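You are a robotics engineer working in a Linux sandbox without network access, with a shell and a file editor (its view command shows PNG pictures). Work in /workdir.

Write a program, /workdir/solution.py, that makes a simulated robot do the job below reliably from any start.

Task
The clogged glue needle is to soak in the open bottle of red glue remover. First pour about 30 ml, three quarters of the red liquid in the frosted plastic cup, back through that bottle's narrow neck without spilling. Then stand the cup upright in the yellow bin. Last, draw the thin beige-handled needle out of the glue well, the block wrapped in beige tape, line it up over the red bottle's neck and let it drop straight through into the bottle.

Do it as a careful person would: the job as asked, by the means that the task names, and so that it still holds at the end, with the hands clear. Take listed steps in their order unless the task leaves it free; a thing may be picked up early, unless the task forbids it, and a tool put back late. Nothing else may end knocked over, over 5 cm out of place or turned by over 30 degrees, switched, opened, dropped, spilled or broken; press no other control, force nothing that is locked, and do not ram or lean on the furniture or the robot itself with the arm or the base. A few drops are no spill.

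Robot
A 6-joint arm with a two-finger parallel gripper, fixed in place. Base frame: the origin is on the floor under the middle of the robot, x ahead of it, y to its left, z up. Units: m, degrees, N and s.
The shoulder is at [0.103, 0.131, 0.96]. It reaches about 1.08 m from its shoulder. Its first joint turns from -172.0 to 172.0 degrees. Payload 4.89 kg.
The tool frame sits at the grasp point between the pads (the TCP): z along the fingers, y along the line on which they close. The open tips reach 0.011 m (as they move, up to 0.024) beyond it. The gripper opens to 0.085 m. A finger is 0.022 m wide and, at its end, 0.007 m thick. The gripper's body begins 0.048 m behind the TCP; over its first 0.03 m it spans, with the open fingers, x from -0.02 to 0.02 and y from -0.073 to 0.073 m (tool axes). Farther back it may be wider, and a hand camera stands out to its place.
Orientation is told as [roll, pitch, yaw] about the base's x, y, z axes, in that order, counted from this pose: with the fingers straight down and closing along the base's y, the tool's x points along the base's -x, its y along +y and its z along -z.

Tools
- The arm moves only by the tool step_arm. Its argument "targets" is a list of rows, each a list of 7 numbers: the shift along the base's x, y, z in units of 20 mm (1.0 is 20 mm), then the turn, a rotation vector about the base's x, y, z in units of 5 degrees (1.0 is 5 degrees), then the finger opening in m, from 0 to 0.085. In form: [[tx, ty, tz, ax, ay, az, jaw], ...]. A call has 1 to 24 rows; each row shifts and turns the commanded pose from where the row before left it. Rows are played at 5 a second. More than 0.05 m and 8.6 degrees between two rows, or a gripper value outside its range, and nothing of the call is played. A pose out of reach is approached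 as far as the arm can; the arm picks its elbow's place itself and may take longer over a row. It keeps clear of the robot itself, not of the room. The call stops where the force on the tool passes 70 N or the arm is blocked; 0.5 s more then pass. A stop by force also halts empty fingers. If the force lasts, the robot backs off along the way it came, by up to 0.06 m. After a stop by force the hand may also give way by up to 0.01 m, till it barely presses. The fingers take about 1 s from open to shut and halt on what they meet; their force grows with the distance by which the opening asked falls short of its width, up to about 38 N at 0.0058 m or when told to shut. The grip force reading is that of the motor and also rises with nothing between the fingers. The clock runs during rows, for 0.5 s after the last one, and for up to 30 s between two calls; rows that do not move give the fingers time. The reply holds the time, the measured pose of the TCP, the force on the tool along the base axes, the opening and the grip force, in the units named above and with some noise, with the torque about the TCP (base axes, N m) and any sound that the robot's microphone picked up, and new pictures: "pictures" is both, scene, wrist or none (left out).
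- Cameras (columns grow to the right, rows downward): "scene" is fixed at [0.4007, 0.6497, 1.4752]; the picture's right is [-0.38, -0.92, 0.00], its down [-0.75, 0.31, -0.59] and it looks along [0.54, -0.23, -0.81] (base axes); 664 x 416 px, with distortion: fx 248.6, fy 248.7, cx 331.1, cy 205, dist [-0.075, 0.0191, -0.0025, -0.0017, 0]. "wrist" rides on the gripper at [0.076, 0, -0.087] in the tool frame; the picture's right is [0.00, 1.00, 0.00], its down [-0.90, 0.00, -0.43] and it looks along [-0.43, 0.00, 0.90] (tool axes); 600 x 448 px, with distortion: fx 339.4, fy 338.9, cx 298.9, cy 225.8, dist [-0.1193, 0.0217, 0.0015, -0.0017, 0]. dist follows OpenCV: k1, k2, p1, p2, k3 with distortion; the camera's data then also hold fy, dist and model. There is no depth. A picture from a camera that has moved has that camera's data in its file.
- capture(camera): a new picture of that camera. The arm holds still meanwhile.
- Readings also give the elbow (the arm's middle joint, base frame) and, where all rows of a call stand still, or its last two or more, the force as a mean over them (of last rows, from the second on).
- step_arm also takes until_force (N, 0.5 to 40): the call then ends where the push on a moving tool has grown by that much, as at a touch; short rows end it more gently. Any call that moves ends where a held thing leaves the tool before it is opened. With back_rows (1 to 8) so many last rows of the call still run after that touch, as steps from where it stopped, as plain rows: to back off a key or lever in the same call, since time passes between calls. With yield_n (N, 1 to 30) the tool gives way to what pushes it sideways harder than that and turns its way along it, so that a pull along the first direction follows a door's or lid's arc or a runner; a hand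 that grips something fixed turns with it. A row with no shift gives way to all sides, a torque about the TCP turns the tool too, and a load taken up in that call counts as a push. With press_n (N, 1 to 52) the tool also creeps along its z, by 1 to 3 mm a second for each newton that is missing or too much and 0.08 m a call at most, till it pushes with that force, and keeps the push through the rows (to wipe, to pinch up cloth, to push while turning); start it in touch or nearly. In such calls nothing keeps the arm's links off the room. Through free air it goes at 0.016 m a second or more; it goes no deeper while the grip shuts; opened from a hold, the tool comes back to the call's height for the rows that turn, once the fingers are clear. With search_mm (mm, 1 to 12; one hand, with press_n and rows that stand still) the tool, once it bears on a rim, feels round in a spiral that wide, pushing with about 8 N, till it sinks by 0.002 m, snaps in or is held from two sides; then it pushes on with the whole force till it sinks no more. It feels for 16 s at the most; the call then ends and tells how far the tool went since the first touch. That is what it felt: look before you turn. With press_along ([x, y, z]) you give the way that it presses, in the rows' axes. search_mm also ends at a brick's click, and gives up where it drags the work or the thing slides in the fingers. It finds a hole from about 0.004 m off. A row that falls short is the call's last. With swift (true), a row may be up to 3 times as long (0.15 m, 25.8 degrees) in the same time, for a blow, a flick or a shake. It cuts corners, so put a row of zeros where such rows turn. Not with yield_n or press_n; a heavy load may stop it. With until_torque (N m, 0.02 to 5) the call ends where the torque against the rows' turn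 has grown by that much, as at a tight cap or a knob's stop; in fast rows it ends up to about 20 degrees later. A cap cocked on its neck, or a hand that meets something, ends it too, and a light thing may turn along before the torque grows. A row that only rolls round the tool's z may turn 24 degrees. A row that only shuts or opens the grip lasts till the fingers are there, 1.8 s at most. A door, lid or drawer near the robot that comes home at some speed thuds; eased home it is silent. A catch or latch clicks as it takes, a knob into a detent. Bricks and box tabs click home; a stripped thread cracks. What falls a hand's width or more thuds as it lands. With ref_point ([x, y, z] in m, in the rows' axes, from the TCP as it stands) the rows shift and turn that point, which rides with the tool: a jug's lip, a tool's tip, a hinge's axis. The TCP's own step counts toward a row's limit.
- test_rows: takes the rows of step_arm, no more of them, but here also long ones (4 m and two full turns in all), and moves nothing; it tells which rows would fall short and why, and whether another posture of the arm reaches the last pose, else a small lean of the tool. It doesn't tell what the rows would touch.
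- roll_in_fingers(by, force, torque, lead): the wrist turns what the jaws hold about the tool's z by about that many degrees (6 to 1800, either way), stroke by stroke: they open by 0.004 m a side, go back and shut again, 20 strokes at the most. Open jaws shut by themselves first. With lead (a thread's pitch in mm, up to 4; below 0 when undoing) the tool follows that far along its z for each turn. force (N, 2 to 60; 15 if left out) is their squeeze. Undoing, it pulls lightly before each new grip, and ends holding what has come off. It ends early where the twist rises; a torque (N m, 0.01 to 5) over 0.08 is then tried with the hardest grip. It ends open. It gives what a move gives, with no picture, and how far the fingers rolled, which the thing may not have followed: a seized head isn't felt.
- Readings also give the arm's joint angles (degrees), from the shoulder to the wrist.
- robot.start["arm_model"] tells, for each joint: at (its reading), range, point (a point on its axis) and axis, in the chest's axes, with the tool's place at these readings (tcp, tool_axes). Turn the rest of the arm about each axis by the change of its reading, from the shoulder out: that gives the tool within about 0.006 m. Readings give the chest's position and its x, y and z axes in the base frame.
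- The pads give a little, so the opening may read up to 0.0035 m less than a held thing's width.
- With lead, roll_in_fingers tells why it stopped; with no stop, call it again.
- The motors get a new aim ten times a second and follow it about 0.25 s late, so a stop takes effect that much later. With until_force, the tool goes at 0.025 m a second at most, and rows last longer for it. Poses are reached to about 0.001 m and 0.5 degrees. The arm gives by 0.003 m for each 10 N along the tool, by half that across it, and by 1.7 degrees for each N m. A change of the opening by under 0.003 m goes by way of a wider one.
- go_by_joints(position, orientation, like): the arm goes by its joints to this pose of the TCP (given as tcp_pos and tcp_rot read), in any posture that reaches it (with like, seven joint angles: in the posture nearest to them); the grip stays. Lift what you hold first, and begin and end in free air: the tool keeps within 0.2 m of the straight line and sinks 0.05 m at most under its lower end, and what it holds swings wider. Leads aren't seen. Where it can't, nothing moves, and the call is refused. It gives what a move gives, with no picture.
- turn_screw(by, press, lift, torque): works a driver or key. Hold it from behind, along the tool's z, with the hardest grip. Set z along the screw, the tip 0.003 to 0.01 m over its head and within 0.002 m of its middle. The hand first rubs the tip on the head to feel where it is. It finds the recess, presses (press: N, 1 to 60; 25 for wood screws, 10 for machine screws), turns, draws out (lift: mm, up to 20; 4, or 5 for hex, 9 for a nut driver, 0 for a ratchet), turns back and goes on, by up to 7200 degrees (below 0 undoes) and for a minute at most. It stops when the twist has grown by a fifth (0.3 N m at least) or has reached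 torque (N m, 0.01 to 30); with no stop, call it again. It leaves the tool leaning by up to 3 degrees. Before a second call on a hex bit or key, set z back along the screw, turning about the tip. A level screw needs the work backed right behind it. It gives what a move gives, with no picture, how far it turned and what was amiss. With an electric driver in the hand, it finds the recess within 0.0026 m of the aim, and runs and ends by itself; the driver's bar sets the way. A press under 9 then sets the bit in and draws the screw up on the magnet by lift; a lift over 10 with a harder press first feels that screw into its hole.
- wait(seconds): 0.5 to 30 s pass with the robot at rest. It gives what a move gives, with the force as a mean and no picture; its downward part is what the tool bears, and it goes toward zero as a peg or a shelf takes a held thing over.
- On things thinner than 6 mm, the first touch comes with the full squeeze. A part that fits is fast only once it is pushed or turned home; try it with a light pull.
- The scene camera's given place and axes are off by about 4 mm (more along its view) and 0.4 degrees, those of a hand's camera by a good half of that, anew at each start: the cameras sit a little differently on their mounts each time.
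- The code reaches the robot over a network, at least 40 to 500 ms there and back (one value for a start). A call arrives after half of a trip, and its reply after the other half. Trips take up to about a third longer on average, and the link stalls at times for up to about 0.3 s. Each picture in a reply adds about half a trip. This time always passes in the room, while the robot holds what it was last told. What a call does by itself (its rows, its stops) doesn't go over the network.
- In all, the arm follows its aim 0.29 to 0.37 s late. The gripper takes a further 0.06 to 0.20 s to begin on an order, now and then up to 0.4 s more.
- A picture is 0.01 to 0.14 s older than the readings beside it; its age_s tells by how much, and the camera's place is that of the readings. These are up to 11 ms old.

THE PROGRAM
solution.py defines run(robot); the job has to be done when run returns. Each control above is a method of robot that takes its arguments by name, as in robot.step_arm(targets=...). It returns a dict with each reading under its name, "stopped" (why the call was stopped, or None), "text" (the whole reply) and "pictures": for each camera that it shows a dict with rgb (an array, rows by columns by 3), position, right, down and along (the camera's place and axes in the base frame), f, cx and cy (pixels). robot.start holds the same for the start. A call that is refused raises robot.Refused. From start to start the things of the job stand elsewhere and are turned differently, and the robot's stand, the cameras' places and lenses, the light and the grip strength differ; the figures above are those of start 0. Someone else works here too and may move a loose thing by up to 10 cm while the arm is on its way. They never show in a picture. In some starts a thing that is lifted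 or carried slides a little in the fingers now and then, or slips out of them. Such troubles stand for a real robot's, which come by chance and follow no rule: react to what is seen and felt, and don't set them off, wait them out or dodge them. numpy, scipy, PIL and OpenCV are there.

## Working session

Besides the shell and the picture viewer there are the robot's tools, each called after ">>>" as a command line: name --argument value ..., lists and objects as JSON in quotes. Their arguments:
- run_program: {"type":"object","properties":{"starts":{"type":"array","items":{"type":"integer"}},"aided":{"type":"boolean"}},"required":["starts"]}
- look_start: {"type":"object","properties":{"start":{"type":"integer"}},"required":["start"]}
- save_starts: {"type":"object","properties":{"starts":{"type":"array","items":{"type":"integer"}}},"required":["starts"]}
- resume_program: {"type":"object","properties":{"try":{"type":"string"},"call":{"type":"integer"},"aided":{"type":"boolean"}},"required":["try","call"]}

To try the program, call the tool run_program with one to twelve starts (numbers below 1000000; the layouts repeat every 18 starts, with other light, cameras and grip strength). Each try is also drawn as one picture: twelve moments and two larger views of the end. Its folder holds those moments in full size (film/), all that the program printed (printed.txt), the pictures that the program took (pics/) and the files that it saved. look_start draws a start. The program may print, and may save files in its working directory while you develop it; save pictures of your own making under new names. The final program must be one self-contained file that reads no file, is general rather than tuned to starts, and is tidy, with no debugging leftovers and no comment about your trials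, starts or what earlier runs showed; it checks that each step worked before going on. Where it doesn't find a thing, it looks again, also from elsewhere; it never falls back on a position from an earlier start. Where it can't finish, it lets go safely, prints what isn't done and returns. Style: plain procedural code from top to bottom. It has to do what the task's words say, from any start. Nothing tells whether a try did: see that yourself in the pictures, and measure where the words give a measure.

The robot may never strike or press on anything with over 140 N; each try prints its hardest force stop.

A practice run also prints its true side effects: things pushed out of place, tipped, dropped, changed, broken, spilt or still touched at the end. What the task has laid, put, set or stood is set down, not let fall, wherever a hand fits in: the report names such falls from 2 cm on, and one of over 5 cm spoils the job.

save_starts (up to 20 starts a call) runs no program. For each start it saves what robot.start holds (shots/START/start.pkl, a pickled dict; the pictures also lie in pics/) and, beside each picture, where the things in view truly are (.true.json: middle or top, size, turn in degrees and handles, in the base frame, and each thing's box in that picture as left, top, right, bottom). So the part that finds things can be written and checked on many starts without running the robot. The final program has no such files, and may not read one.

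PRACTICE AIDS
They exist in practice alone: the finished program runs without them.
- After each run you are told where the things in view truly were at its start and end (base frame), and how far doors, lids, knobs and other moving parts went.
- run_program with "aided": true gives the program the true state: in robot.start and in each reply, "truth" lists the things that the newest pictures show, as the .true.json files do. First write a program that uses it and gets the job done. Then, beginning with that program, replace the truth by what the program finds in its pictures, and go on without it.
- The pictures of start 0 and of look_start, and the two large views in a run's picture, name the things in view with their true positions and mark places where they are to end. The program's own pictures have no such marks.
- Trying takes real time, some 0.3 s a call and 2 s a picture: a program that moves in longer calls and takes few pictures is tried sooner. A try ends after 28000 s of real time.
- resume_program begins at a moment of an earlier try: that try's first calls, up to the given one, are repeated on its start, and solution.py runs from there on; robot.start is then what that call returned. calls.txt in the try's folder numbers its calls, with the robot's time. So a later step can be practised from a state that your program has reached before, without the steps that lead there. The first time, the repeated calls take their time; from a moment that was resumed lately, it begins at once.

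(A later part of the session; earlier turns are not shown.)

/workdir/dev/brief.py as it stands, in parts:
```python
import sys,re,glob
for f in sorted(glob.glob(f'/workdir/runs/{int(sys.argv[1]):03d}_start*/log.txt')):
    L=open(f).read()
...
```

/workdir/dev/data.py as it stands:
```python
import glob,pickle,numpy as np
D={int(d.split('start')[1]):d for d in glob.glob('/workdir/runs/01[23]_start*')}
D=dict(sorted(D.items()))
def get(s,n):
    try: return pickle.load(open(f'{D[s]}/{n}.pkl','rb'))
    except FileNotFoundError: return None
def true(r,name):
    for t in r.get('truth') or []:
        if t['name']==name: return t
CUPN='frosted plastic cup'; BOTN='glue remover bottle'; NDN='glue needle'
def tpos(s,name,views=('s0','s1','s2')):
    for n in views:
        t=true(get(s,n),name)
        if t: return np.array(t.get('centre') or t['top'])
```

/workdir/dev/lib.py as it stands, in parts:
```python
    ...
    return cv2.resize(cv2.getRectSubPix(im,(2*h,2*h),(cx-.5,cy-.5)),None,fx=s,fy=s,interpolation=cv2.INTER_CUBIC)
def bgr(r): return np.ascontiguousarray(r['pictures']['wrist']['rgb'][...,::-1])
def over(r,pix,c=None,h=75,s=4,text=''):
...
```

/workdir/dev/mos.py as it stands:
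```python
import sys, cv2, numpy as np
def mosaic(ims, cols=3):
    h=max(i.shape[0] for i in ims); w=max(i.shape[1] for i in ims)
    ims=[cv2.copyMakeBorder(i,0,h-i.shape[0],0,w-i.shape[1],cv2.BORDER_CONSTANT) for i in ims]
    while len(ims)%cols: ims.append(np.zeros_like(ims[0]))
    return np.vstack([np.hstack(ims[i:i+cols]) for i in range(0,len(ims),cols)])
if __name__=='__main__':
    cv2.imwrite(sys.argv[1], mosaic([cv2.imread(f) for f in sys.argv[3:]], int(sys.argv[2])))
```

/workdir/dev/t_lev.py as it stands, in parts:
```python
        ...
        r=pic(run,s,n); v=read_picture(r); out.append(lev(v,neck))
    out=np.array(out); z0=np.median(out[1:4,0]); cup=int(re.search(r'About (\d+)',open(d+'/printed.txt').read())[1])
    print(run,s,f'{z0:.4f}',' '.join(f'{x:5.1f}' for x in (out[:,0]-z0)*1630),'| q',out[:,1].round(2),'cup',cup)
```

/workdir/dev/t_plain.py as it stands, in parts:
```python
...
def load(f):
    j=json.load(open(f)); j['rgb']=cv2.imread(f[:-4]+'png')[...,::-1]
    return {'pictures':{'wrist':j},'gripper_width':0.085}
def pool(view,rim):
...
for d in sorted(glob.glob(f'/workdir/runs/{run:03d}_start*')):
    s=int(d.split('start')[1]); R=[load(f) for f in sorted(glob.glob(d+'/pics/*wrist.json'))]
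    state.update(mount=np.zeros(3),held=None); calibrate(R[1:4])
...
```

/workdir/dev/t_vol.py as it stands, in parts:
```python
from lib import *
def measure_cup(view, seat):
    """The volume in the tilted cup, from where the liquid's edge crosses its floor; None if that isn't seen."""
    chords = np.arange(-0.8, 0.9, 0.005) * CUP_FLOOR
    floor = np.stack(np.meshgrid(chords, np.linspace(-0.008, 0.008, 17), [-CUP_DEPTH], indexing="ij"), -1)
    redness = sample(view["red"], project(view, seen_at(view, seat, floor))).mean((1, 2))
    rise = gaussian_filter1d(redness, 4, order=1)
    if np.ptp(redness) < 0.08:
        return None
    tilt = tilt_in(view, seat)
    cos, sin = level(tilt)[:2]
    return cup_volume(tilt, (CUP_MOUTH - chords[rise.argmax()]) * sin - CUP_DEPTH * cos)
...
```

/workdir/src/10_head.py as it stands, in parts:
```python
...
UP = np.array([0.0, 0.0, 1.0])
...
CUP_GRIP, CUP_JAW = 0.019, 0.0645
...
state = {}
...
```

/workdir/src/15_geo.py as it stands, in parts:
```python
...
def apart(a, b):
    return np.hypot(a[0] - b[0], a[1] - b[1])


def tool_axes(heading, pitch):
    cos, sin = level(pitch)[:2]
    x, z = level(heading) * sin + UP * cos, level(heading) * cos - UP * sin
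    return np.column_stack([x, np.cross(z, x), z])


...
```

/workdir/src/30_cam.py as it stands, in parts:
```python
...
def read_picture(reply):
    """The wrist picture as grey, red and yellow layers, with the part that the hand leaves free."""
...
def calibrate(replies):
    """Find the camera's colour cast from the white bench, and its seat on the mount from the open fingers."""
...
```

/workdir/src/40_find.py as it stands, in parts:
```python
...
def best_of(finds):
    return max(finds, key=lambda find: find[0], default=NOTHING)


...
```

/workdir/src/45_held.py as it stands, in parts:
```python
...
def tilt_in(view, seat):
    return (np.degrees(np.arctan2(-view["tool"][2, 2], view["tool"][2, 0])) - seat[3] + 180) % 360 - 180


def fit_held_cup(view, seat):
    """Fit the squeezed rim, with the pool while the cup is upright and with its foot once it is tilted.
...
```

View /workdir/pics/m.png

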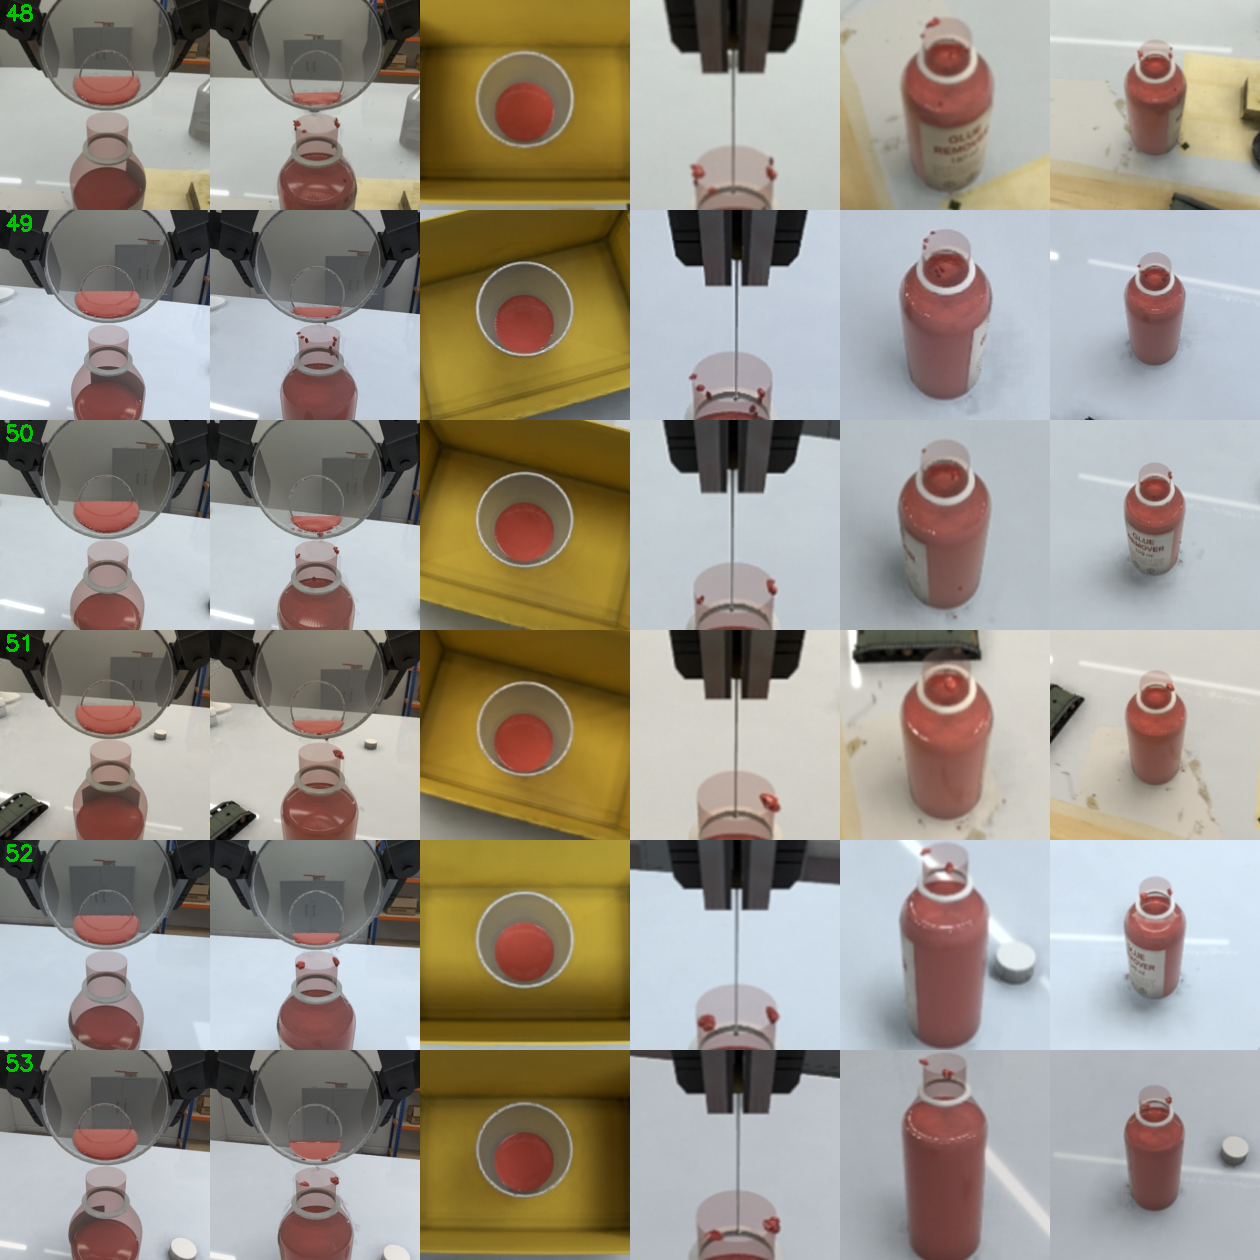

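View /workdir/pics/m2.png

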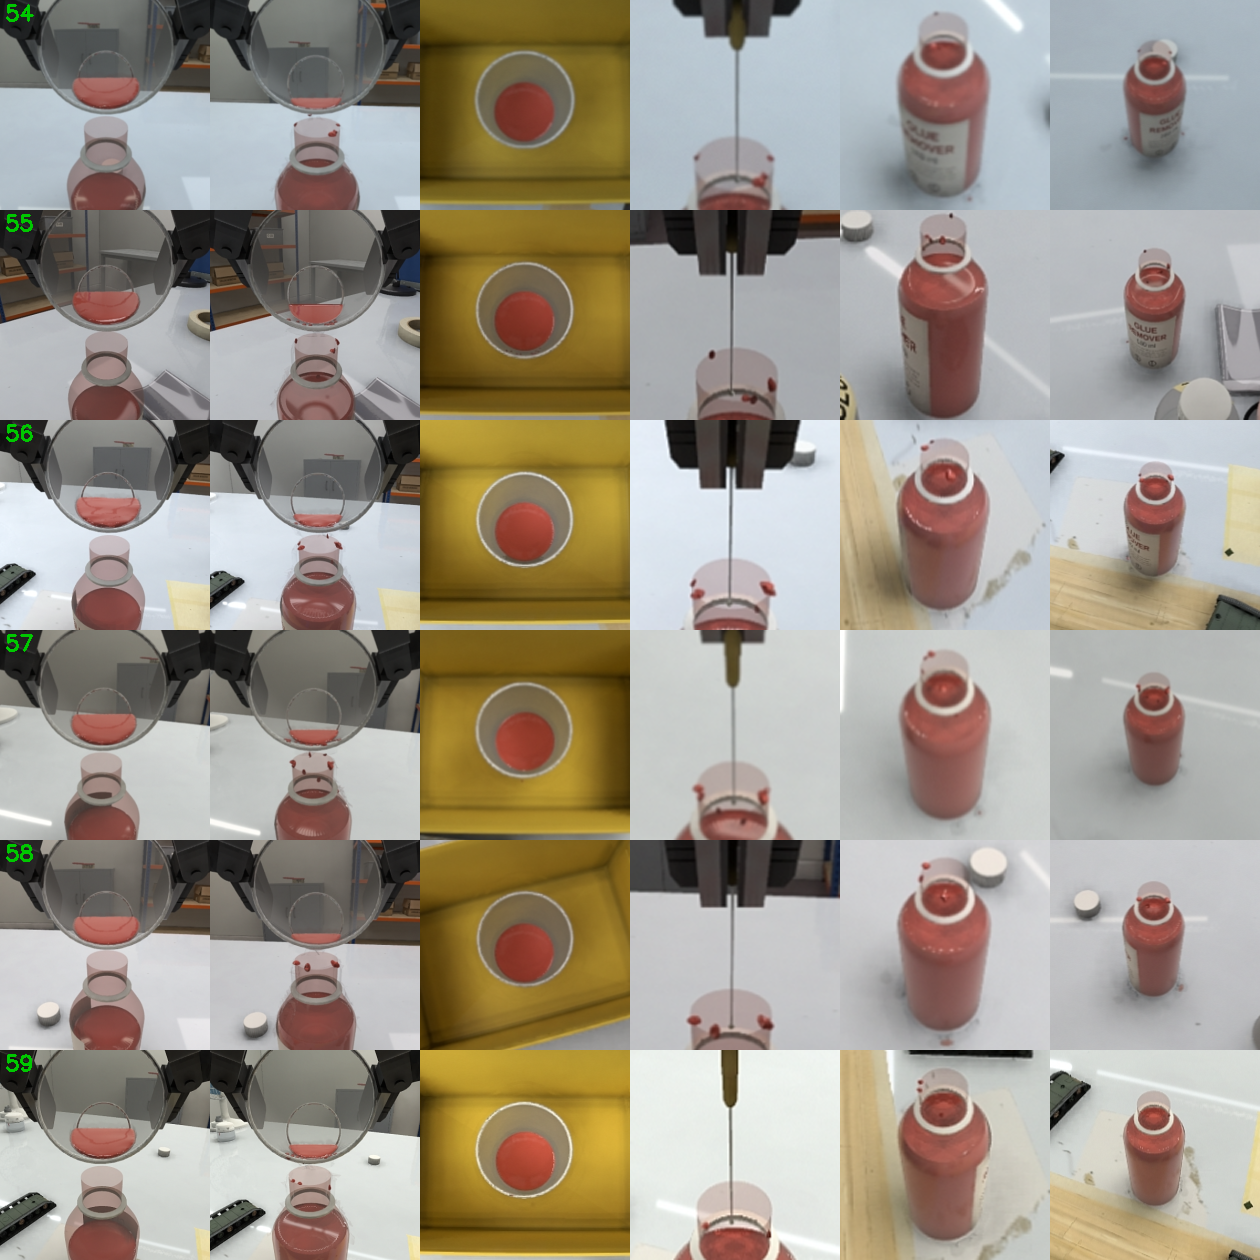

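```bash
cd /workdir/dev && cat > t_plainvol.py <<'E'
from lib import *
import json
src=open('t_vol.py').read(); exec(src[src.index('def measure_cup'):src.index('rows=[]')])
def load(f,w):
    j=json.load(open(f)); j['rgb']=cv2.imread(f[:-4]+'png')[...,::-1]
    return {'pictures':{'wrist':j},'gripper_width':w}
def one(d):
    s=int(d.split('start')[1]); F=sorted(glob.glob(d+'/pics/*wrist.json'))
    state.update(mount=np.zeros(3),held=None); calibrate([load(f,.085) for f in F[1:4]])
    V=[read_picture(load(f,.068)) for f in F]
    neck=best_of(map(spot_bottle,V[-3:]))[1]
    near=[i for i,v in enumerate(V) if apart(v['place'],neck)<0.13 and v['place'][2]<0.99 and v['axes'][2,2]>-0.7 and i<len(V)-12]
    i0=min(range(4,near[0]),key=lambda i:V[i]['tcp'][2])
    pitch=tilt_in(V[i0],[0,0,0,0]); seat=np.r_[UP*CUP_GRIP@tool_axes(0,pitch),pitch]; vs={}; s0=None
    for i in range(i0,near[-1]+1):
        seat=fit_held_cup(V[i],seat)[1]; s0=seat if s0 is None else s0
        vs[i]=measure_cup(V[i],seat) or np.nan
    a=np.nanmean([vs[i] for i in near[1:3]]); b=np.nanmean([vs[i] for i in near[-2:]])
    g=open(d+'/printed.txt').read().split('About ')[1].split()[0]
    return f'{s}: cup {a:.1f} -> {b:.1f}, out {a-b:.1f} ({1-b/a:.2f}); bottle gauge {g}; cup slid {1000*np.linalg.norm((seat-s0)[:3]):.1f} mm'
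from multiprocessing import Pool
with Pool(4) as p: print('\n'.join(p.map(one,sorted(glob.glob(f'/workdir/runs/{int(sys.argv[1]):03d}_start*')))))
E
OMP_NUM_THREADS=1 timeout 500 python3 t_plainvol.py 31
```

```text
48: cup 38.4 -> 7.5, out 30.9 (0.81); bottle gauge 30; cup slid 1.1 mm
49: cup 37.9 -> 7.7, out 30.2 (0.80); bottle gauge 30; cup slid 1.8 mm
50: cup 37.9 -> 9.0, out 28.8 (0.76); bottle gauge 28; cup slid 1.2 mm
51: cup 38.3 -> 10.0, out 28.3 (0.74); bottle gauge 28; cup slid 0.7 mm
52: cup 37.7 -> 6.4, out 31.2 (0.83); bottle gauge 31; cup slid 0.4 mm
53: cup 38.4 -> 13.2, out 25.3 (0.66); bottle gauge 27; cup slid 0.6 mm
54: cup 37.5 -> 7.0, out 30.5 (0.81); bottle gauge 30; cup slid 2.2 mm
55: cup 37.4 -> 13.0, out 24.4 (0.65); bottle gauge 27; cup slid 0.9 mm
56: cup 38.4 -> 7.5, out 30.9 (0.80); bottle gauge 29; cup slid 0.4 mm
57: cup 38.4 -> 7.7, out 30.8 (0.80); bottle gauge 30; cup slid 2.5 mm
58: cup 38.9 -> 7.7, out 31.2 (0.80); bottle gauge 29; cup slid 1.6 mm
59: cup 39.6 -> 7.6, out 32.0 (0.81); bottle gauge 30; cup slid 1.0 mm
```

>>> run_program --starts '[60,61,62,63,64,65,66,67,68,69,70,71]'

```text
start 60: the program ran to its end; ended at 344 s after 108 calls; force stops 0; side effects: none; picture: runs/032_start60/film.png
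truly, at the start (base frame, m): frosted plastic cup middle [0.334, 0.687, 0.793], turned -87.0 degrees; glue remover bottle middle [0.465, 0.677, 0.816], turned -77.0 degrees; reject bin top [0.728, 0.245, 0.756], turned -55.0 degrees; glue needle middle [0.512, 0.591, 0.788], turned -44.0 degrees
truly, at the end (base frame, m): frosted plastic cup middle [0.727, 0.242, 0.799], turned 151.0 degrees; glue remover bottle middle [0.465, 0.677, 0.816], turned -77.0 degrees; reject bin top [0.728, 0.245, 0.756], turned -55.0 degrees; lid middle [0.619, 0.687, 0.868], turned 115.0 degrees; taped glue well middle [0.516, 0.584, 0.769], turned -45.0 degrees; armour plate middle [0.394, 0.618, 0.751], turned 5.0 degrees; black dipping cap middle [0.46, 0.564, 0.754], turned -45.0 degrees; tank hull middle [0.366, 0.533, 0.762], turned -58.0 degrees; glue bottle middle [0.619, 0.687, 0.811], turned 115.0 degrees; spare wheel middle [0.587, 0.613, 0.751], turned -45.0 degrees; hook dish middle [0.512, 0.494, 0.757], turned -45.0 degrees; hatch cover middle [0.588, 0.557, 0.751], turned 15.0 degrees; hatch cover middle [0.605, 0.591, 0.752], turned -5.0 degrees; hatch cover middle [0.6, 0.578, 0.752], turned -45.0 degrees; hatch cover middle [0.618, 0.591, 0.755], turned 25.0 degrees; spare wheel middle [0.621, 0.613, 0.753], turned -45.0 degrees
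truly, parts that move: tweezer arm turns from 0 (shut) to 6 (open) degrees: -0 at the start, -0 to -0 on the way, -0 at the end; counting scale tare button slides from 0 (shut) to 2 (open) mm: -0 at the start, -0 to -0 on the way, -0 at the end
About 30 ml have gone into the bottle.
Trying again: the needle is not in the fingers.
The cup stands in the bin and the needle is in the bottle.

start 61: the program ran to its end; ended at 271 s after 84 calls; force stops 0; side effects: none; picture: runs/032_start61/film.png
truly, at the start (base frame, m): frosted plastic cup middle [0.387, 0.627, 0.793], turned 104.0 degrees; glue remover bottle middle [0.538, 0.86, 0.816], turned 27.0 degrees; reject bin top [0.848, 0.208, 0.754], turned -134.0 degrees; glue needle middle [0.582, 0.521, 0.788], turned -44.0 degrees
truly, at the end (base frame, m): frosted plastic cup middle [0.848, 0.208, 0.797], turned -89.0 degrees; glue remover bottle middle [0.538, 0.86, 0.816], turned 27.0 degrees; lid middle [0.636, 0.849, 0.758], turned -45.0 degrees; tank hull middle [0.314, 0.734, 0.759], turned 35.0 degrees; glue bottle middle [0.689, 0.617, 0.811], turned 115.0 degrees; taped glue well middle [0.585, 0.514, 0.769], turned -45.0 degrees; black dipping cap middle [0.531, 0.493, 0.754], turned -45.0 degrees; domed cream lid middle [0.76, 0.561, 0.779], turned -45.0 degrees; tank hull middle [0.437, 0.463, 0.762], turned -58.0 degrees; wheel dish middle [0.697, 0.515, 0.757], turned -45.0 degrees; bag of spare wheels middle [0.805, 0.62, 0.754]; hair tie middle [0.761, 0.558, 0.752]
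truly, parts that move: tweezer arm turns from 0 (shut) to 6 (open) degrees: -0 at the start, -0 to -0 on the way, -0 at the end
About 29 ml have gone into the bottle.
The cup stands in the bin and the needle is in the bottle.

start 62: the program ran to its end; ended at 249 s after 78 calls; force stops 0; side effects: none; picture: runs/032_start62/film.png
truly, at the start (base frame, m): frosted plastic cup middle [0.324, 0.764, 0.793], turned 63.0 degrees; glue remover bottle middle [0.45, 0.774, 0.816], turned -147.0 degrees; reject bin top [0.742, 0.119, 0.754], turned -139.0 degrees; glue needle middle [0.477, 0.485, 0.788], turned -44.0 degrees; tank hull middle [0.331, 0.427, 0.762], turned -58.0 degrees; lid middle [0.584, 0.581, 0.868], turned 115.0 degrees; black dipping cap middle [0.425, 0.458, 0.754], turned -45.0 degrees; taped glue well middle [0.479, 0.479, 0.769], turned -45.0 degrees
truly, at the end (base frame, m): frosted plastic cup middle [0.742, 0.119, 0.797], turned 10.0 degrees; glue remover bottle middle [0.45, 0.774, 0.816], turned -147.0 degrees; reject bin top [0.742, 0.119, 0.754], turned -139.0 degrees; lid middle [0.584, 0.581, 0.868], turned 115.0 degrees; lid middle [0.53, 0.813, 0.758], turned -45.0 degrees; glue bottle middle [0.584, 0.581, 0.811], turned 115.0 degrees; tank hull middle [0.209, 0.699, 0.759], turned 35.0 degrees; taped glue well middle [0.479, 0.477, 0.769], turned -45.0 degrees; black dipping cap middle [0.425, 0.458, 0.754], turned -45.0 degrees; spare wheel middle [0.586, 0.507, 0.753], turned -45.0 degrees; domed cream lid middle [0.654, 0.525, 0.779], turned -45.0 degrees; wheel dish middle [0.591, 0.479, 0.757], turned -45.0 degrees; hand cream pot middle [0.654, 0.525, 0.759], turned -45.0 degrees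; hair tie middle [0.655, 0.523, 0.752]; bag of spare wheels middle [0.7, 0.584, 0.754]; tank hull middle [0.331, 0.427, 0.762], turned -58.0 degrees
truly, parts that move: tweezer arm turns from 0 (shut) to 6 (open) degrees: -0 at the start, -0 to -0 on the way, -0 at the end; counting scale tare button slides from 0 (shut) to 2 (open) mm: -0 at the start, -0 to -0 on the way, -0 at the end
About 30 ml have gone into the bottle.
The cup stands in the bin and the needle is in the bottle.

start 63: the program ran to its end; ended at 247 s after 84 calls; force stops 0; side effects: none; picture: runs/032_start63/film.png
truly, at the start (base frame, m): frosted plastic cup middle [0.331, 0.827, 0.793], turned -167.0 degrees; glue remover bottle middle [0.382, 0.935, 0.816], turned -106.0 degrees; reject bin top [0.798, 0.264, 0.754], turned 3.0 degrees; glue needle middle [0.477, 0.556, 0.788], turned -44.0 degrees; tweezer arm middle [0.411, 0.4, 0.757], turned to -0.0 degrees (shut 0.0, open 6.0); tank hull middle [0.331, 0.498, 0.762], turned -58.0 degrees; steel tweezers middle [0.417, 0.403, 0.757], turned 123.0 degrees; hook dish middle [0.477, 0.459, 0.757], turned -45.0 degrees; black dipping cap middle [0.425, 0.528, 0.754], turned -45.0 degrees; taped glue well middle [0.479, 0.549, 0.769], turned -45.0 degrees; armour plate middle [0.359, 0.582, 0.751], turned 5.0 degrees; lid middle [0.584, 0.652, 0.868], turned 115.0 degrees; plate dish middle [0.576, 0.457, 0.757], turned -45.0 degrees; hatch dish middle [0.605, 0.364, 0.757], turned -45.0 degrees; spare wheel middle [0.552, 0.577, 0.751], turned -45.0 degrees
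truly, at the end (base frame, m): frosted plastic cup middle [0.797, 0.263, 0.797], turned 30.0 degrees; glue remover bottle middle [0.382, 0.935, 0.816], turned -106.0 degrees; reject bin top [0.798, 0.264, 0.754], turned 3.0 degrees; lid middle [0.53, 0.884, 0.758], turned -45.0 degrees; tank hull middle [0.209, 0.769, 0.759], turned 35.0 degrees; lid middle [0.584, 0.652, 0.868], turned 115.0 degrees; glue bottle middle [0.584, 0.652, 0.811], turned 115.0 degrees; taped glue well middle [0.478, 0.549, 0.769], turned -45.0 degrees; black dipping cap middle [0.425, 0.528, 0.754], turned -45.0 degrees; dial middle [0.163, 1.237, 0.798], turned to 0.0 degrees (shut 0.0, open 355.0)
truly, parts that move: tweezer arm turns from 0 (shut) to 6 (open) degrees: -0 at the start, -0 to -0 on the way, -0 at the end; dial turns from 0 (shut) to 355 (open) degrees: 0 at the start, 0 to 0 on the way, 0 at the end
About 30 ml have gone into the bottle.
The cup stands in the bin and the needle is in the bottle.

start 64: the program ran to its end; ended at 230 s after 78 calls; force stops 0; side effects: none; picture: runs/032_start64/film.png
truly, at the start (base frame, m): frosted plastic cup middle [0.387, 0.646, 0.793], turned 70.0 degrees; glue remover bottle middle [0.576, 0.702, 0.816], turned 119.0 degrees; tank hull middle [0.402, 0.498, 0.762], turned -58.0 degrees; tweezer arm middle [0.481, 0.4, 0.757], turned to -0.0 degrees (shut 0.0, open 6.0); steel tweezers middle [0.488, 0.403, 0.757], turned 123.0 degrees; black dipping cap middle [0.495, 0.528, 0.754], turned -45.0 degrees; hook dish middle [0.547, 0.459, 0.757], turned -45.0 degrees; taped glue well middle [0.549, 0.549, 0.769], turned -45.0 degrees
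truly, at the end (base frame, m): frosted plastic cup middle [0.854, 0.263, 0.797], turned 155.0 degrees; glue remover bottle middle [0.576, 0.702, 0.816], turned 119.0 degrees; lid middle [0.654, 0.652, 0.868], turned 115.0 degrees; glue bottle middle [0.654, 0.652, 0.811], turned 115.0 degrees; taped glue well middle [0.551, 0.548, 0.769], turned -45.0 degrees; spare wheel middle [0.623, 0.577, 0.751], turned -45.0 degrees; spare wheel middle [0.656, 0.578, 0.753], turned -45.0 degrees; hatch cover middle [0.64, 0.555, 0.752], turned -5.0 degrees; black dipping cap middle [0.495, 0.528, 0.754], turned -45.0 degrees; hatch cover middle [0.653, 0.555, 0.755], turned 25.0 degrees; hatch cover middle [0.636, 0.543, 0.752], turned -45.0 degrees; spare wheel middle [0.654, 0.556, 0.753], turned -45.0 degrees; domed cream lid middle [0.725, 0.596, 0.779], turned -45.0 degrees; wheel dish middle [0.662, 0.55, 0.757], turned -45.0 degrees; hatch cover middle [0.65, 0.533, 0.755], turned 155.0 degrees; armour plate middle [0.675, 0.561, 0.752], turned -5.0 degrees
truly, parts that move: tweezer arm turns from 0 (shut) to 6 (open) degrees: -0 at the start, -0 to -0 on the way, -0 at the end; counting scale tare button slides from 0 (shut) to 2 (open) mm: -0 at the start, -0 to -0 on the way, -0 at the end
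About 29 ml have gone into the bottle.
The cup stands in the bin and the needle is in the bottle.

start 65: the program ran to its end; ended at 229 s after 78 calls; force stops 0; side effects: none; picture: runs/032_start65/film.png
truly, at the start (base frame, m): frosted plastic cup middle [0.332, 0.691, 0.793], turned 178.0 degrees; glue remover bottle middle [0.387, 0.798, 0.816], turned -140.0 degrees; glue needle middle [0.477, 0.556, 0.788], turned -44.0 degrees; tank hull middle [0.331, 0.498, 0.762], turned -58.0 degrees; tweezer arm middle [0.411, 0.4, 0.757], turned to -0.0 degrees (shut 0.0, open 6.0)
truly, at the end (base frame, m): frosted plastic cup middle [0.792, 0.232, 0.797], turned 120.0 degrees; glue remover bottle middle [0.387, 0.798, 0.816], turned -140.0 degrees; lid middle [0.584, 0.652, 0.868], turned 115.0 degrees; tank hull middle [0.209, 0.769, 0.759], turned 35.0 degrees; glue bottle middle [0.584, 0.652, 0.811], turned 115.0 degrees; lid middle [0.53, 0.884, 0.758], turned -45.0 degrees; taped glue well middle [0.479, 0.55, 0.769], turned -44.0 degrees; black dipping cap middle [0.425, 0.528, 0.754], turned -45.0 degrees; tank hull middle [0.331, 0.498, 0.762], turned -58.0 degrees; spare wheel middle [0.552, 0.577, 0.751], turned -45.0 degrees; spare wheel middle [0.586, 0.578, 0.753], turned -45.0 degrees; wheel dish middle [0.591, 0.55, 0.757], turned -45.0 degrees; domed cream lid middle [0.654, 0.596, 0.779], turned -45.0 degrees; hook dish middle [0.477, 0.459, 0.757], turned -45.0 degrees; hand cream pot middle [0.654, 0.596, 0.759], turned -45.0 degrees; hair tie middle [0.655, 0.593, 0.752]
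truly, parts that move: tweezer arm turns from 0 (shut) to 6 (open) degrees: -0 at the start, -0 to -0 on the way, -0 at the end; counting scale tare button slides from 0 (shut) to 2 (open) mm: -0 at the start, -0 to -0 on the way, -0 at the end
About 28 ml have gone into the bottle.
The cup stands in the bin and the needle is in the bottle.

start 66: the program ran to its end; ended at 237 s after 77 calls; force stops 0; side effects: none; picture: runs/032_start66/film.png
truly, at the start (base frame, m): frosted plastic cup middle [0.286, 0.633, 0.793], turned -28.0 degrees; glue remover bottle middle [0.377, 0.573, 0.816], turned 50.0 degrees; reject bin top [0.769, 0.144, 0.754], turned -51.0 degrees; glue needle middle [0.512, 0.52, 0.788], turned -44.0 degrees
truly, at the end (base frame, m): glue remover bottle middle [0.377, 0.573, 0.816], turned 50.0 degrees; tank hull middle [0.366, 0.462, 0.762], turned -58.0 degrees; armour plate middle [0.394, 0.547, 0.751], turned 5.0 degrees; black dipping cap middle [0.46, 0.493, 0.754], turned -45.0 degrees; taped glue well middle [0.513, 0.514, 0.769], turned -45.0 degrees; lid middle [0.619, 0.617, 0.868], turned 115.0 degrees; tweezer arm middle [0.446, 0.364, 0.757], turned to -0.0 degrees (shut 0.0, open 6.0); hook dish middle [0.512, 0.424, 0.757], turned -45.0 degrees; steel tweezers middle [0.453, 0.367, 0.757], turned 123.0 degrees; tank hull middle [0.244, 0.734, 0.759], turned 35.0 degrees; spare wheel middle [0.587, 0.542, 0.751], turned -45.0 degrees; glue bottle middle [0.619, 0.617, 0.811], turned 115.0 degrees; hatch cover middle [0.588, 0.486, 0.751], turned 15.0 degrees; hatch cover middle [0.6, 0.507, 0.752], turned -45.0 degrees; hatch cover middle [0.605, 0.52, 0.752], turned -5.0 degrees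; stowage box middle [0.61, 0.488, 0.753], turned -45.0 degrees
truly, parts that move: tweezer arm turns from 0 (shut) to 6 (open) degrees: -0 at the start, -0 to -0 on the way, -0 at the end
About 28 ml have gone into the bottle.
The cup stands in the bin and the needle is in the bottle.

start 67: the program ran to its end; ended at 248 s after 79 calls; force stops 0; side effects: none; picture: runs/032_start67/film.png
truly, at the start (base frame, m): frosted plastic cup middle [0.44, 0.765, 0.793], turned -175.0 degrees; glue remover bottle middle [0.391, 0.853, 0.816], turned 129.0 degrees; reject bin top [0.855, 0.271, 0.754], turned 102.0 degrees; glue needle middle [0.547, 0.556, 0.788], turned -44.0 degrees; tweezer arm middle [0.481, 0.4, 0.757], turned to -0.0 degrees (shut 0.0, open 6.0); steel tweezers middle [0.488, 0.403, 0.757], turned 123.0 degrees; tank hull middle [0.401, 0.498, 0.762], turned -58.0 degrees; hook dish middle [0.547, 0.459, 0.757], turned -45.0 degrees; black dipping cap middle [0.495, 0.529, 0.754], turned -45.0 degrees; lid middle [0.654, 0.652, 0.868], turned 115.0 degrees; taped glue well middle [0.549, 0.55, 0.769], turned -45.0 degrees; armour plate middle [0.429, 0.583, 0.751], turned 5.0 degrees; plate dish middle [0.646, 0.458, 0.757], turned -45.0 degrees; hatch dish middle [0.676, 0.365, 0.757], turned -45.0 degrees
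truly, at the end (base frame, m): frosted plastic cup middle [0.853, 0.271, 0.797], turned -69.0 degrees; glue remover bottle middle [0.391, 0.853, 0.816], turned 129.0 degrees; tank hull middle [0.279, 0.769, 0.759], turned 35.0 degrees; lid middle [0.601, 0.884, 0.758], turned -45.0 degrees; lid middle [0.654, 0.652, 0.868], turned 115.0 degrees; glue bottle middle [0.654, 0.652, 0.811], turned 115.0 degrees; taped glue well middle [0.55, 0.549, 0.769], turned -45.0 degrees; tank hull middle [0.401, 0.498, 0.762], turned -58.0 degrees; black dipping cap middle [0.495, 0.529, 0.754], turned -45.0 degrees
truly, parts that move: tweezer arm turns from 0 (shut) to 6 (open) degrees: -0 at the start, -0 to -0 on the way, -0 at the end; dial turns from 0 (shut) to 355 (open) degrees: 0 at the start, 0 to 0 on the way, 0 at the end
About 28 ml have gone into the bottle.
The cup stands in the bin and the needle is in the bottle.

start 68: the program ran to its end; ended at 274 s after 84 calls; force stops 0; side effects: none; picture: runs/032_start68/film.png
truly, at the start (base frame, m): frosted plastic cup middle [0.337, 0.663, 0.793], turned 91.0 degrees; glue remover bottle middle [0.406, 0.849, 0.816], turned -49.0 degrees; glue needle middle [0.512, 0.52, 0.788], turned -44.0 degrees
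truly, at the end (base frame, m): frosted plastic cup middle [0.821, 0.245, 0.797], turned 73.0 degrees; glue remover bottle middle [0.406, 0.849, 0.816], turned -49.0 degrees; tank hull middle [0.244, 0.734, 0.759], turned 35.0 degrees; lid middle [0.565, 0.849, 0.758], turned -45.0 degrees; lid middle [0.619, 0.617, 0.868], turned 115.0 degrees; glue bottle middle [0.619, 0.617, 0.811], turned 115.0 degrees; taped glue well middle [0.515, 0.513, 0.769], turned -45.0 degrees; black dipping cap middle [0.46, 0.493, 0.754], turned -45.0 degrees; tank hull middle [0.366, 0.463, 0.762], turned -58.0 degrees; domed cream lid middle [0.689, 0.561, 0.779], turned -45.0 degrees; wheel dish middle [0.627, 0.515, 0.757], turned -45.0 degrees
truly, parts that move: tweezer arm turns from 0 (shut) to 6 (open) degrees: -0 at the start, -0 to -0 on the way, -0 at the end; dial turns from 0 (shut) to 355 (open) degrees: 0 at the start, 0 to 0 on the way, 0 at the end; counting scale tare button slides from 0 (shut) to 2 (open) mm: -0 at the start, -0 to -0 on the way, -0 at the end
About 30 ml have gone into the bottle.
The cup stands in the bin and the needle is in the bottle.

start 69: the program ran to its end; ended at 227 s after 77 calls; force stops 0; side effects: none; picture: runs/032_start69/film.png
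truly, at the start (base frame, m): frosted plastic cup middle [0.411, 0.703, 0.793], turned -29.0 degrees; glue remover bottle middle [0.297, 0.605, 0.816], turned 151.0 degrees; reject bin top [0.835, 0.234, 0.754], turned 34.0 degrees; hatch dish middle [0.605, 0.294, 0.757], turned -45.0 degrees
truly, at the end (base frame, m): frosted plastic cup middle [0.827, 0.231, 0.797], turned -49.0 degrees; glue remover bottle middle [0.297, 0.605, 0.816], turned 151.0 degrees; reject bin top [0.835, 0.234, 0.754], turned 34.0 degrees; armour plate middle [0.359, 0.512, 0.751], turned 5.0 degrees; tank hull middle [0.331, 0.427, 0.762], turned -58.0 degrees; tank hull middle [0.208, 0.699, 0.759], turned 35.0 degrees; black dipping cap middle [0.424, 0.458, 0.754], turned -45.0 degrees; taped glue well middle [0.478, 0.478, 0.769], turned -46.0 degrees; lid middle [0.583, 0.582, 0.868], turned 115.0 degrees; tow hook middle [0.45, 0.39, 0.754], turned -159.0 degrees; tow hook middle [0.465, 0.387, 0.754], turned -164.0 degrees; tow hook middle [0.455, 0.375, 0.754], turned 18.0 degrees; tow hook middle [0.463, 0.378, 0.754], turned -84.0 degrees; tow hook middle [0.457, 0.371, 0.754], turned -67.0 degrees; hook dish middle [0.476, 0.388, 0.757], turned -45.0 degrees; tow hook middle [0.48, 0.391, 0.754], turned -113.0 degrees
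truly, parts that move: tweezer arm turns from 0 (shut) to 6 (open) degrees: -0 at the start, -0 to -0 on the way, -0 at the end
About 29 ml have gone into the bottle.
The cup stands in the bin and the needle is in the bottle.

start 70: the program ran to its end; ended at 272 s after 85 calls; force stops 0; side effects: none; picture: runs/032_start70/film.png
truly, at the start (base frame, m): frosted plastic cup middle [0.472, 0.678, 0.793], turned 176.0 degrees; glue remover bottle middle [0.573, 0.823, 0.816], turned -78.0 degrees; reject bin top [0.93, 0.301, 0.754], turned -124.0 degrees; glue needle middle [0.547, 0.556, 0.788], turned -44.0 degrees
truly, at the end (base frame, m): frosted plastic cup middle [0.929, 0.301, 0.797], turned -7.0 degrees; glue remover bottle middle [0.573, 0.823, 0.816], turned -78.0 degrees; lid middle [0.654, 0.652, 0.868], turned 115.0 degrees; glue bottle middle [0.654, 0.652, 0.811], turned 115.0 degrees; taped glue well middle [0.55, 0.549, 0.769], turned -45.0 degrees; spare wheel middle [0.656, 0.578, 0.753], turned -45.0 degrees; domed cream lid middle [0.725, 0.596, 0.779], turned -45.0 degrees; hand cream pot middle [0.725, 0.596, 0.759], turned -45.0 degrees; black dipping cap middle [0.495, 0.528, 0.754], turned -45.0 degrees; tank hull middle [0.279, 0.769, 0.759], turned 35.0 degrees; armour plate middle [0.675, 0.561, 0.752], turned -5.0 degrees; wheel dish middle [0.662, 0.55, 0.757], turned -45.0 degrees; hair tie middle [0.726, 0.593, 0.752]; bag of spare wheels middle [0.77, 0.655, 0.754]; rolled tape stub middle [0.693, 0.558, 0.754], turned -42.0 degrees; armour plate middle [0.689, 0.55, 0.752], turned -25.0 degrees
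About 30 ml have gone into the bottle.
The cup stands in the bin and the needle is in the bottle.

start 71: the program ran to its end; ended at 247 s after 83 calls; force stops 0; side effects: none; picture: runs/032_start71/film.png
truly, at the start (base frame, m): frosted plastic cup middle [0.523, 0.69, 0.793], turned 37.0 degrees; glue remover bottle middle [0.507, 0.892, 0.816], turned -150.0 degrees; reject bin top [0.921, 0.278, 0.754], turned -30.0 degrees; hatch dish middle [0.676, 0.365, 0.757], turned -45.0 degrees
truly, at the end (base frame, m): frosted plastic cup middle [0.92, 0.276, 0.797], turned 73.0 degrees; glue remover bottle middle [0.507, 0.892, 0.816], turned -150.0 degrees; lid middle [0.601, 0.884, 0.758], turned -45.0 degrees; lid middle [0.654, 0.652, 0.868], turned 115.0 degrees; tank hull middle [0.279, 0.769, 0.759], turned 35.0 degrees; glue bottle middle [0.654, 0.652, 0.811], turned 115.0 degrees; taped glue well middle [0.549, 0.55, 0.769], turned -45.0 degrees; black dipping cap middle [0.495, 0.529, 0.754], turned -45.0 degrees; domed cream lid middle [0.725, 0.596, 0.779], turned -45.0 degrees; tank hull middle [0.401, 0.498, 0.762], turned -58.0 degrees; wheel dish middle [0.662, 0.55, 0.757], turned -45.0 degrees; hand cream pot middle [0.725, 0.596, 0.759], turned -45.0 degrees; bag of spare wheels middle [0.77, 0.655, 0.754]; hook dish middle [0.547, 0.459, 0.757], turned -45.0 degrees
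truly, parts that move: dial turns from 0 (shut) to 355 (open) degrees: 0 at the start, 0 to 0 on the way, 0 at the end; tweezer arm turns from 0 (shut) to 6 (open) degrees: -0 at the start, -0 to -0 on the way, -0 at the end; counting scale tare button slides from 0 (shut) to 2 (open) mm: -0 at the start, -0 to -0 on the way, -0 at the end
About 31 ml have gone into the bottle.
The cup stands in the bin and the needle is in the bottle.
```

```bash
cd /workdir/dev && cp ../solution.py ../solution_24of24.py && sed -i "s/vs\[i\]=measure_cup(V\[i\],seat) or np.nan/vs[i]=measure_cup(V[i],seat) or np.nan; T[i]=tilt_in(V[i],seat)/; s/vs={}; s0=None/vs={}; T={}; s0=None/; s/; cup slid {1000/; pitch {pitch:.0f} seat {seat[3]:.1f} maxtilt {max(T.values()):.1f}; cup slid {1000/" t_plainvol.py && OMP_NUM_THREADS=1 python3 t_plainvol.py 31 && OMP_NUM_THREADS=1 python3 t_plainvol.py 32; cd ..; python3 dev/t_vol.py 29 30
```

```text
48: cup 38.4 -> 7.5, out 30.9 (0.81); bottle gauge 30; pitch 70 seat 70.8 maxtilt 81.0; cup slid 1.1 mm
49: cup 37.9 -> 7.7, out 30.2 (0.80); bottle gauge 30; pitch 70 seat 72.8 maxtilt 81.0; cup slid 1.8 mm
50: cup 37.9 -> 9.0, out 28.8 (0.76); bottle gauge 28; pitch 70 seat 70.5 maxtilt 80.6; cup slid 1.2 mm
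51: cup 38.3 -> 10.0, out 28.3 (0.74); bottle gauge 28; pitch 70 seat 70.6 maxtilt 80.5; cup slid 0.7 mm
52: cup 37.7 -> 6.4, out 31.2 (0.83); bottle gauge 31; pitch 70 seat 70.3 maxtilt 81.1; cup slid 0.4 mm
53: cup 38.4 -> 13.2, out 25.3 (0.66); bottle gauge 27; pitch 70 seat 70.1 maxtilt 80.6; cup slid 0.6 mm
54: cup 37.5 -> 7.0, out 30.5 (0.81); bottle gauge 30; pitch 70 seat 72.8 maxtilt 81.3; cup slid 2.2 mm
55: cup 37.4 -> 13.0, out 24.4 (0.65); bottle gauge 27; pitch 70 seat 70.6 maxtilt 80.2; cup slid 0.9 mm
56: cup 38.4 -> 7.5, out 30.9 (0.80); bottle gauge 29; pitch 70 seat 70.4 maxtilt 80.8; cup slid 0.4 mm
57: cup 38.4 -> 7.7, out 30.8 (0.80); bottle gauge 30; pitch 70 seat 71.8 maxtilt 80.7; cup slid 2.5 mm
58: cup 38.9 -> 7.7, out 31.2 (0.80); bottle gauge 29; pitch 70 seat 72.0 maxtilt 80.4; cup slid 1.6 mm
59: cup 39.6 -> 7.6, out 32.0 (0.81); bottle gauge 30; pitch 70 seat 70.3 maxtilt 80.8; cup slid 1.0 mm
60: cup 38.2 -> 8.1, out 30.1 (0.79); bottle gauge 30; pitch 70 seat 74.3 maxtilt 82.0; cup slid 9.1 mm
61: cup 37.0 -> 7.3, out 29.7 (0.80); bottle gauge 29; pitch 70 seat 70.1 maxtilt 81.0; cup slid 0.8 mm
62: cup 38.9 -> 7.8, out 31.1 (0.80); bottle gauge 30; pitch 70 seat 70.3 maxtilt 81.0; cup slid 0.5 mm
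63: cup 38.6 -> 6.5, out 32.0 (0.83); bottle gauge 30; pitch 70 seat 70.2 maxtilt 81.5; cup slid 0.4 mm
64: cup 38.1 -> 6.9, out 31.2 (0.82); bottle gauge 29; pitch 70 seat 71.1 maxtilt 80.8; cup slid 1.2 mm
65: cup 38.5 -> 9.9, out 28.5 (0.74); bottle gauge 28; pitch 70 seat 71.0 maxtilt 80.9; cup slid 1.1 mm
66: cup 37.4 -> 9.5, out 27.9 (0.74); bottle gauge 28; pitch 70 seat 73.5 maxtilt 80.5; cup slid 4.0 mm
67: cup 38.0 -> 11.8, out 26.2 (0.69); bottle gauge 28; pitch 70 seat 70.7 maxtilt 80.8; cup slid 0.5 mm
68: cup 38.9 -> 7.4, out 31.5 (0.81); bottle gauge 30; pitch 70 seat 70.6 maxtilt 80.7; cup slid 3.6 mm
69: cup 38.6 -> 9.2, out 29.4 (0.76); bottle gauge 29; pitch 70 seat 70.9 maxtilt 80.5; cup slid 1.1 mm
70: cup 39.1 -> 8.1, out 31.1 (0.79); bottle gauge 30; pitch 70 seat 70.6 maxtilt 81.0; cup slid 1.9 mm
71: cup 38.4 -> 5.3, out 33.1 (0.86); bottle gauge 31; pitch 70 seat 71.7 maxtilt 81.2; cup slid 0.6 mm
24: 38-5 31 | 25: 38-6 31 | 26: 38-10 28 | 27: 38-7 29 | 28: 39-7 30 | 29: 38-8 29 | 30: 37-7 29 | 31: 38-9 28 | 32: 38-9 29 | 33: 38-7 29 | 34: 38-9 29 | 35: 37-8 29 | 36: 38-7 30 | 37: 38-13 28 | 38: 38-7 30 | 39: 37-7 30 | 40: 40-5 31 | 41: 38-10 28 | 42: 38-9 27 | 43: 39-7 29 | 44: 37-6 31 | 45: 39-14 27 | 46: 38-7 30 | 47: 39-7 30
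cup before, after, level gauge [38.2686  7.436  29.3204] share [0.6492 0.8044 0.8788]
```

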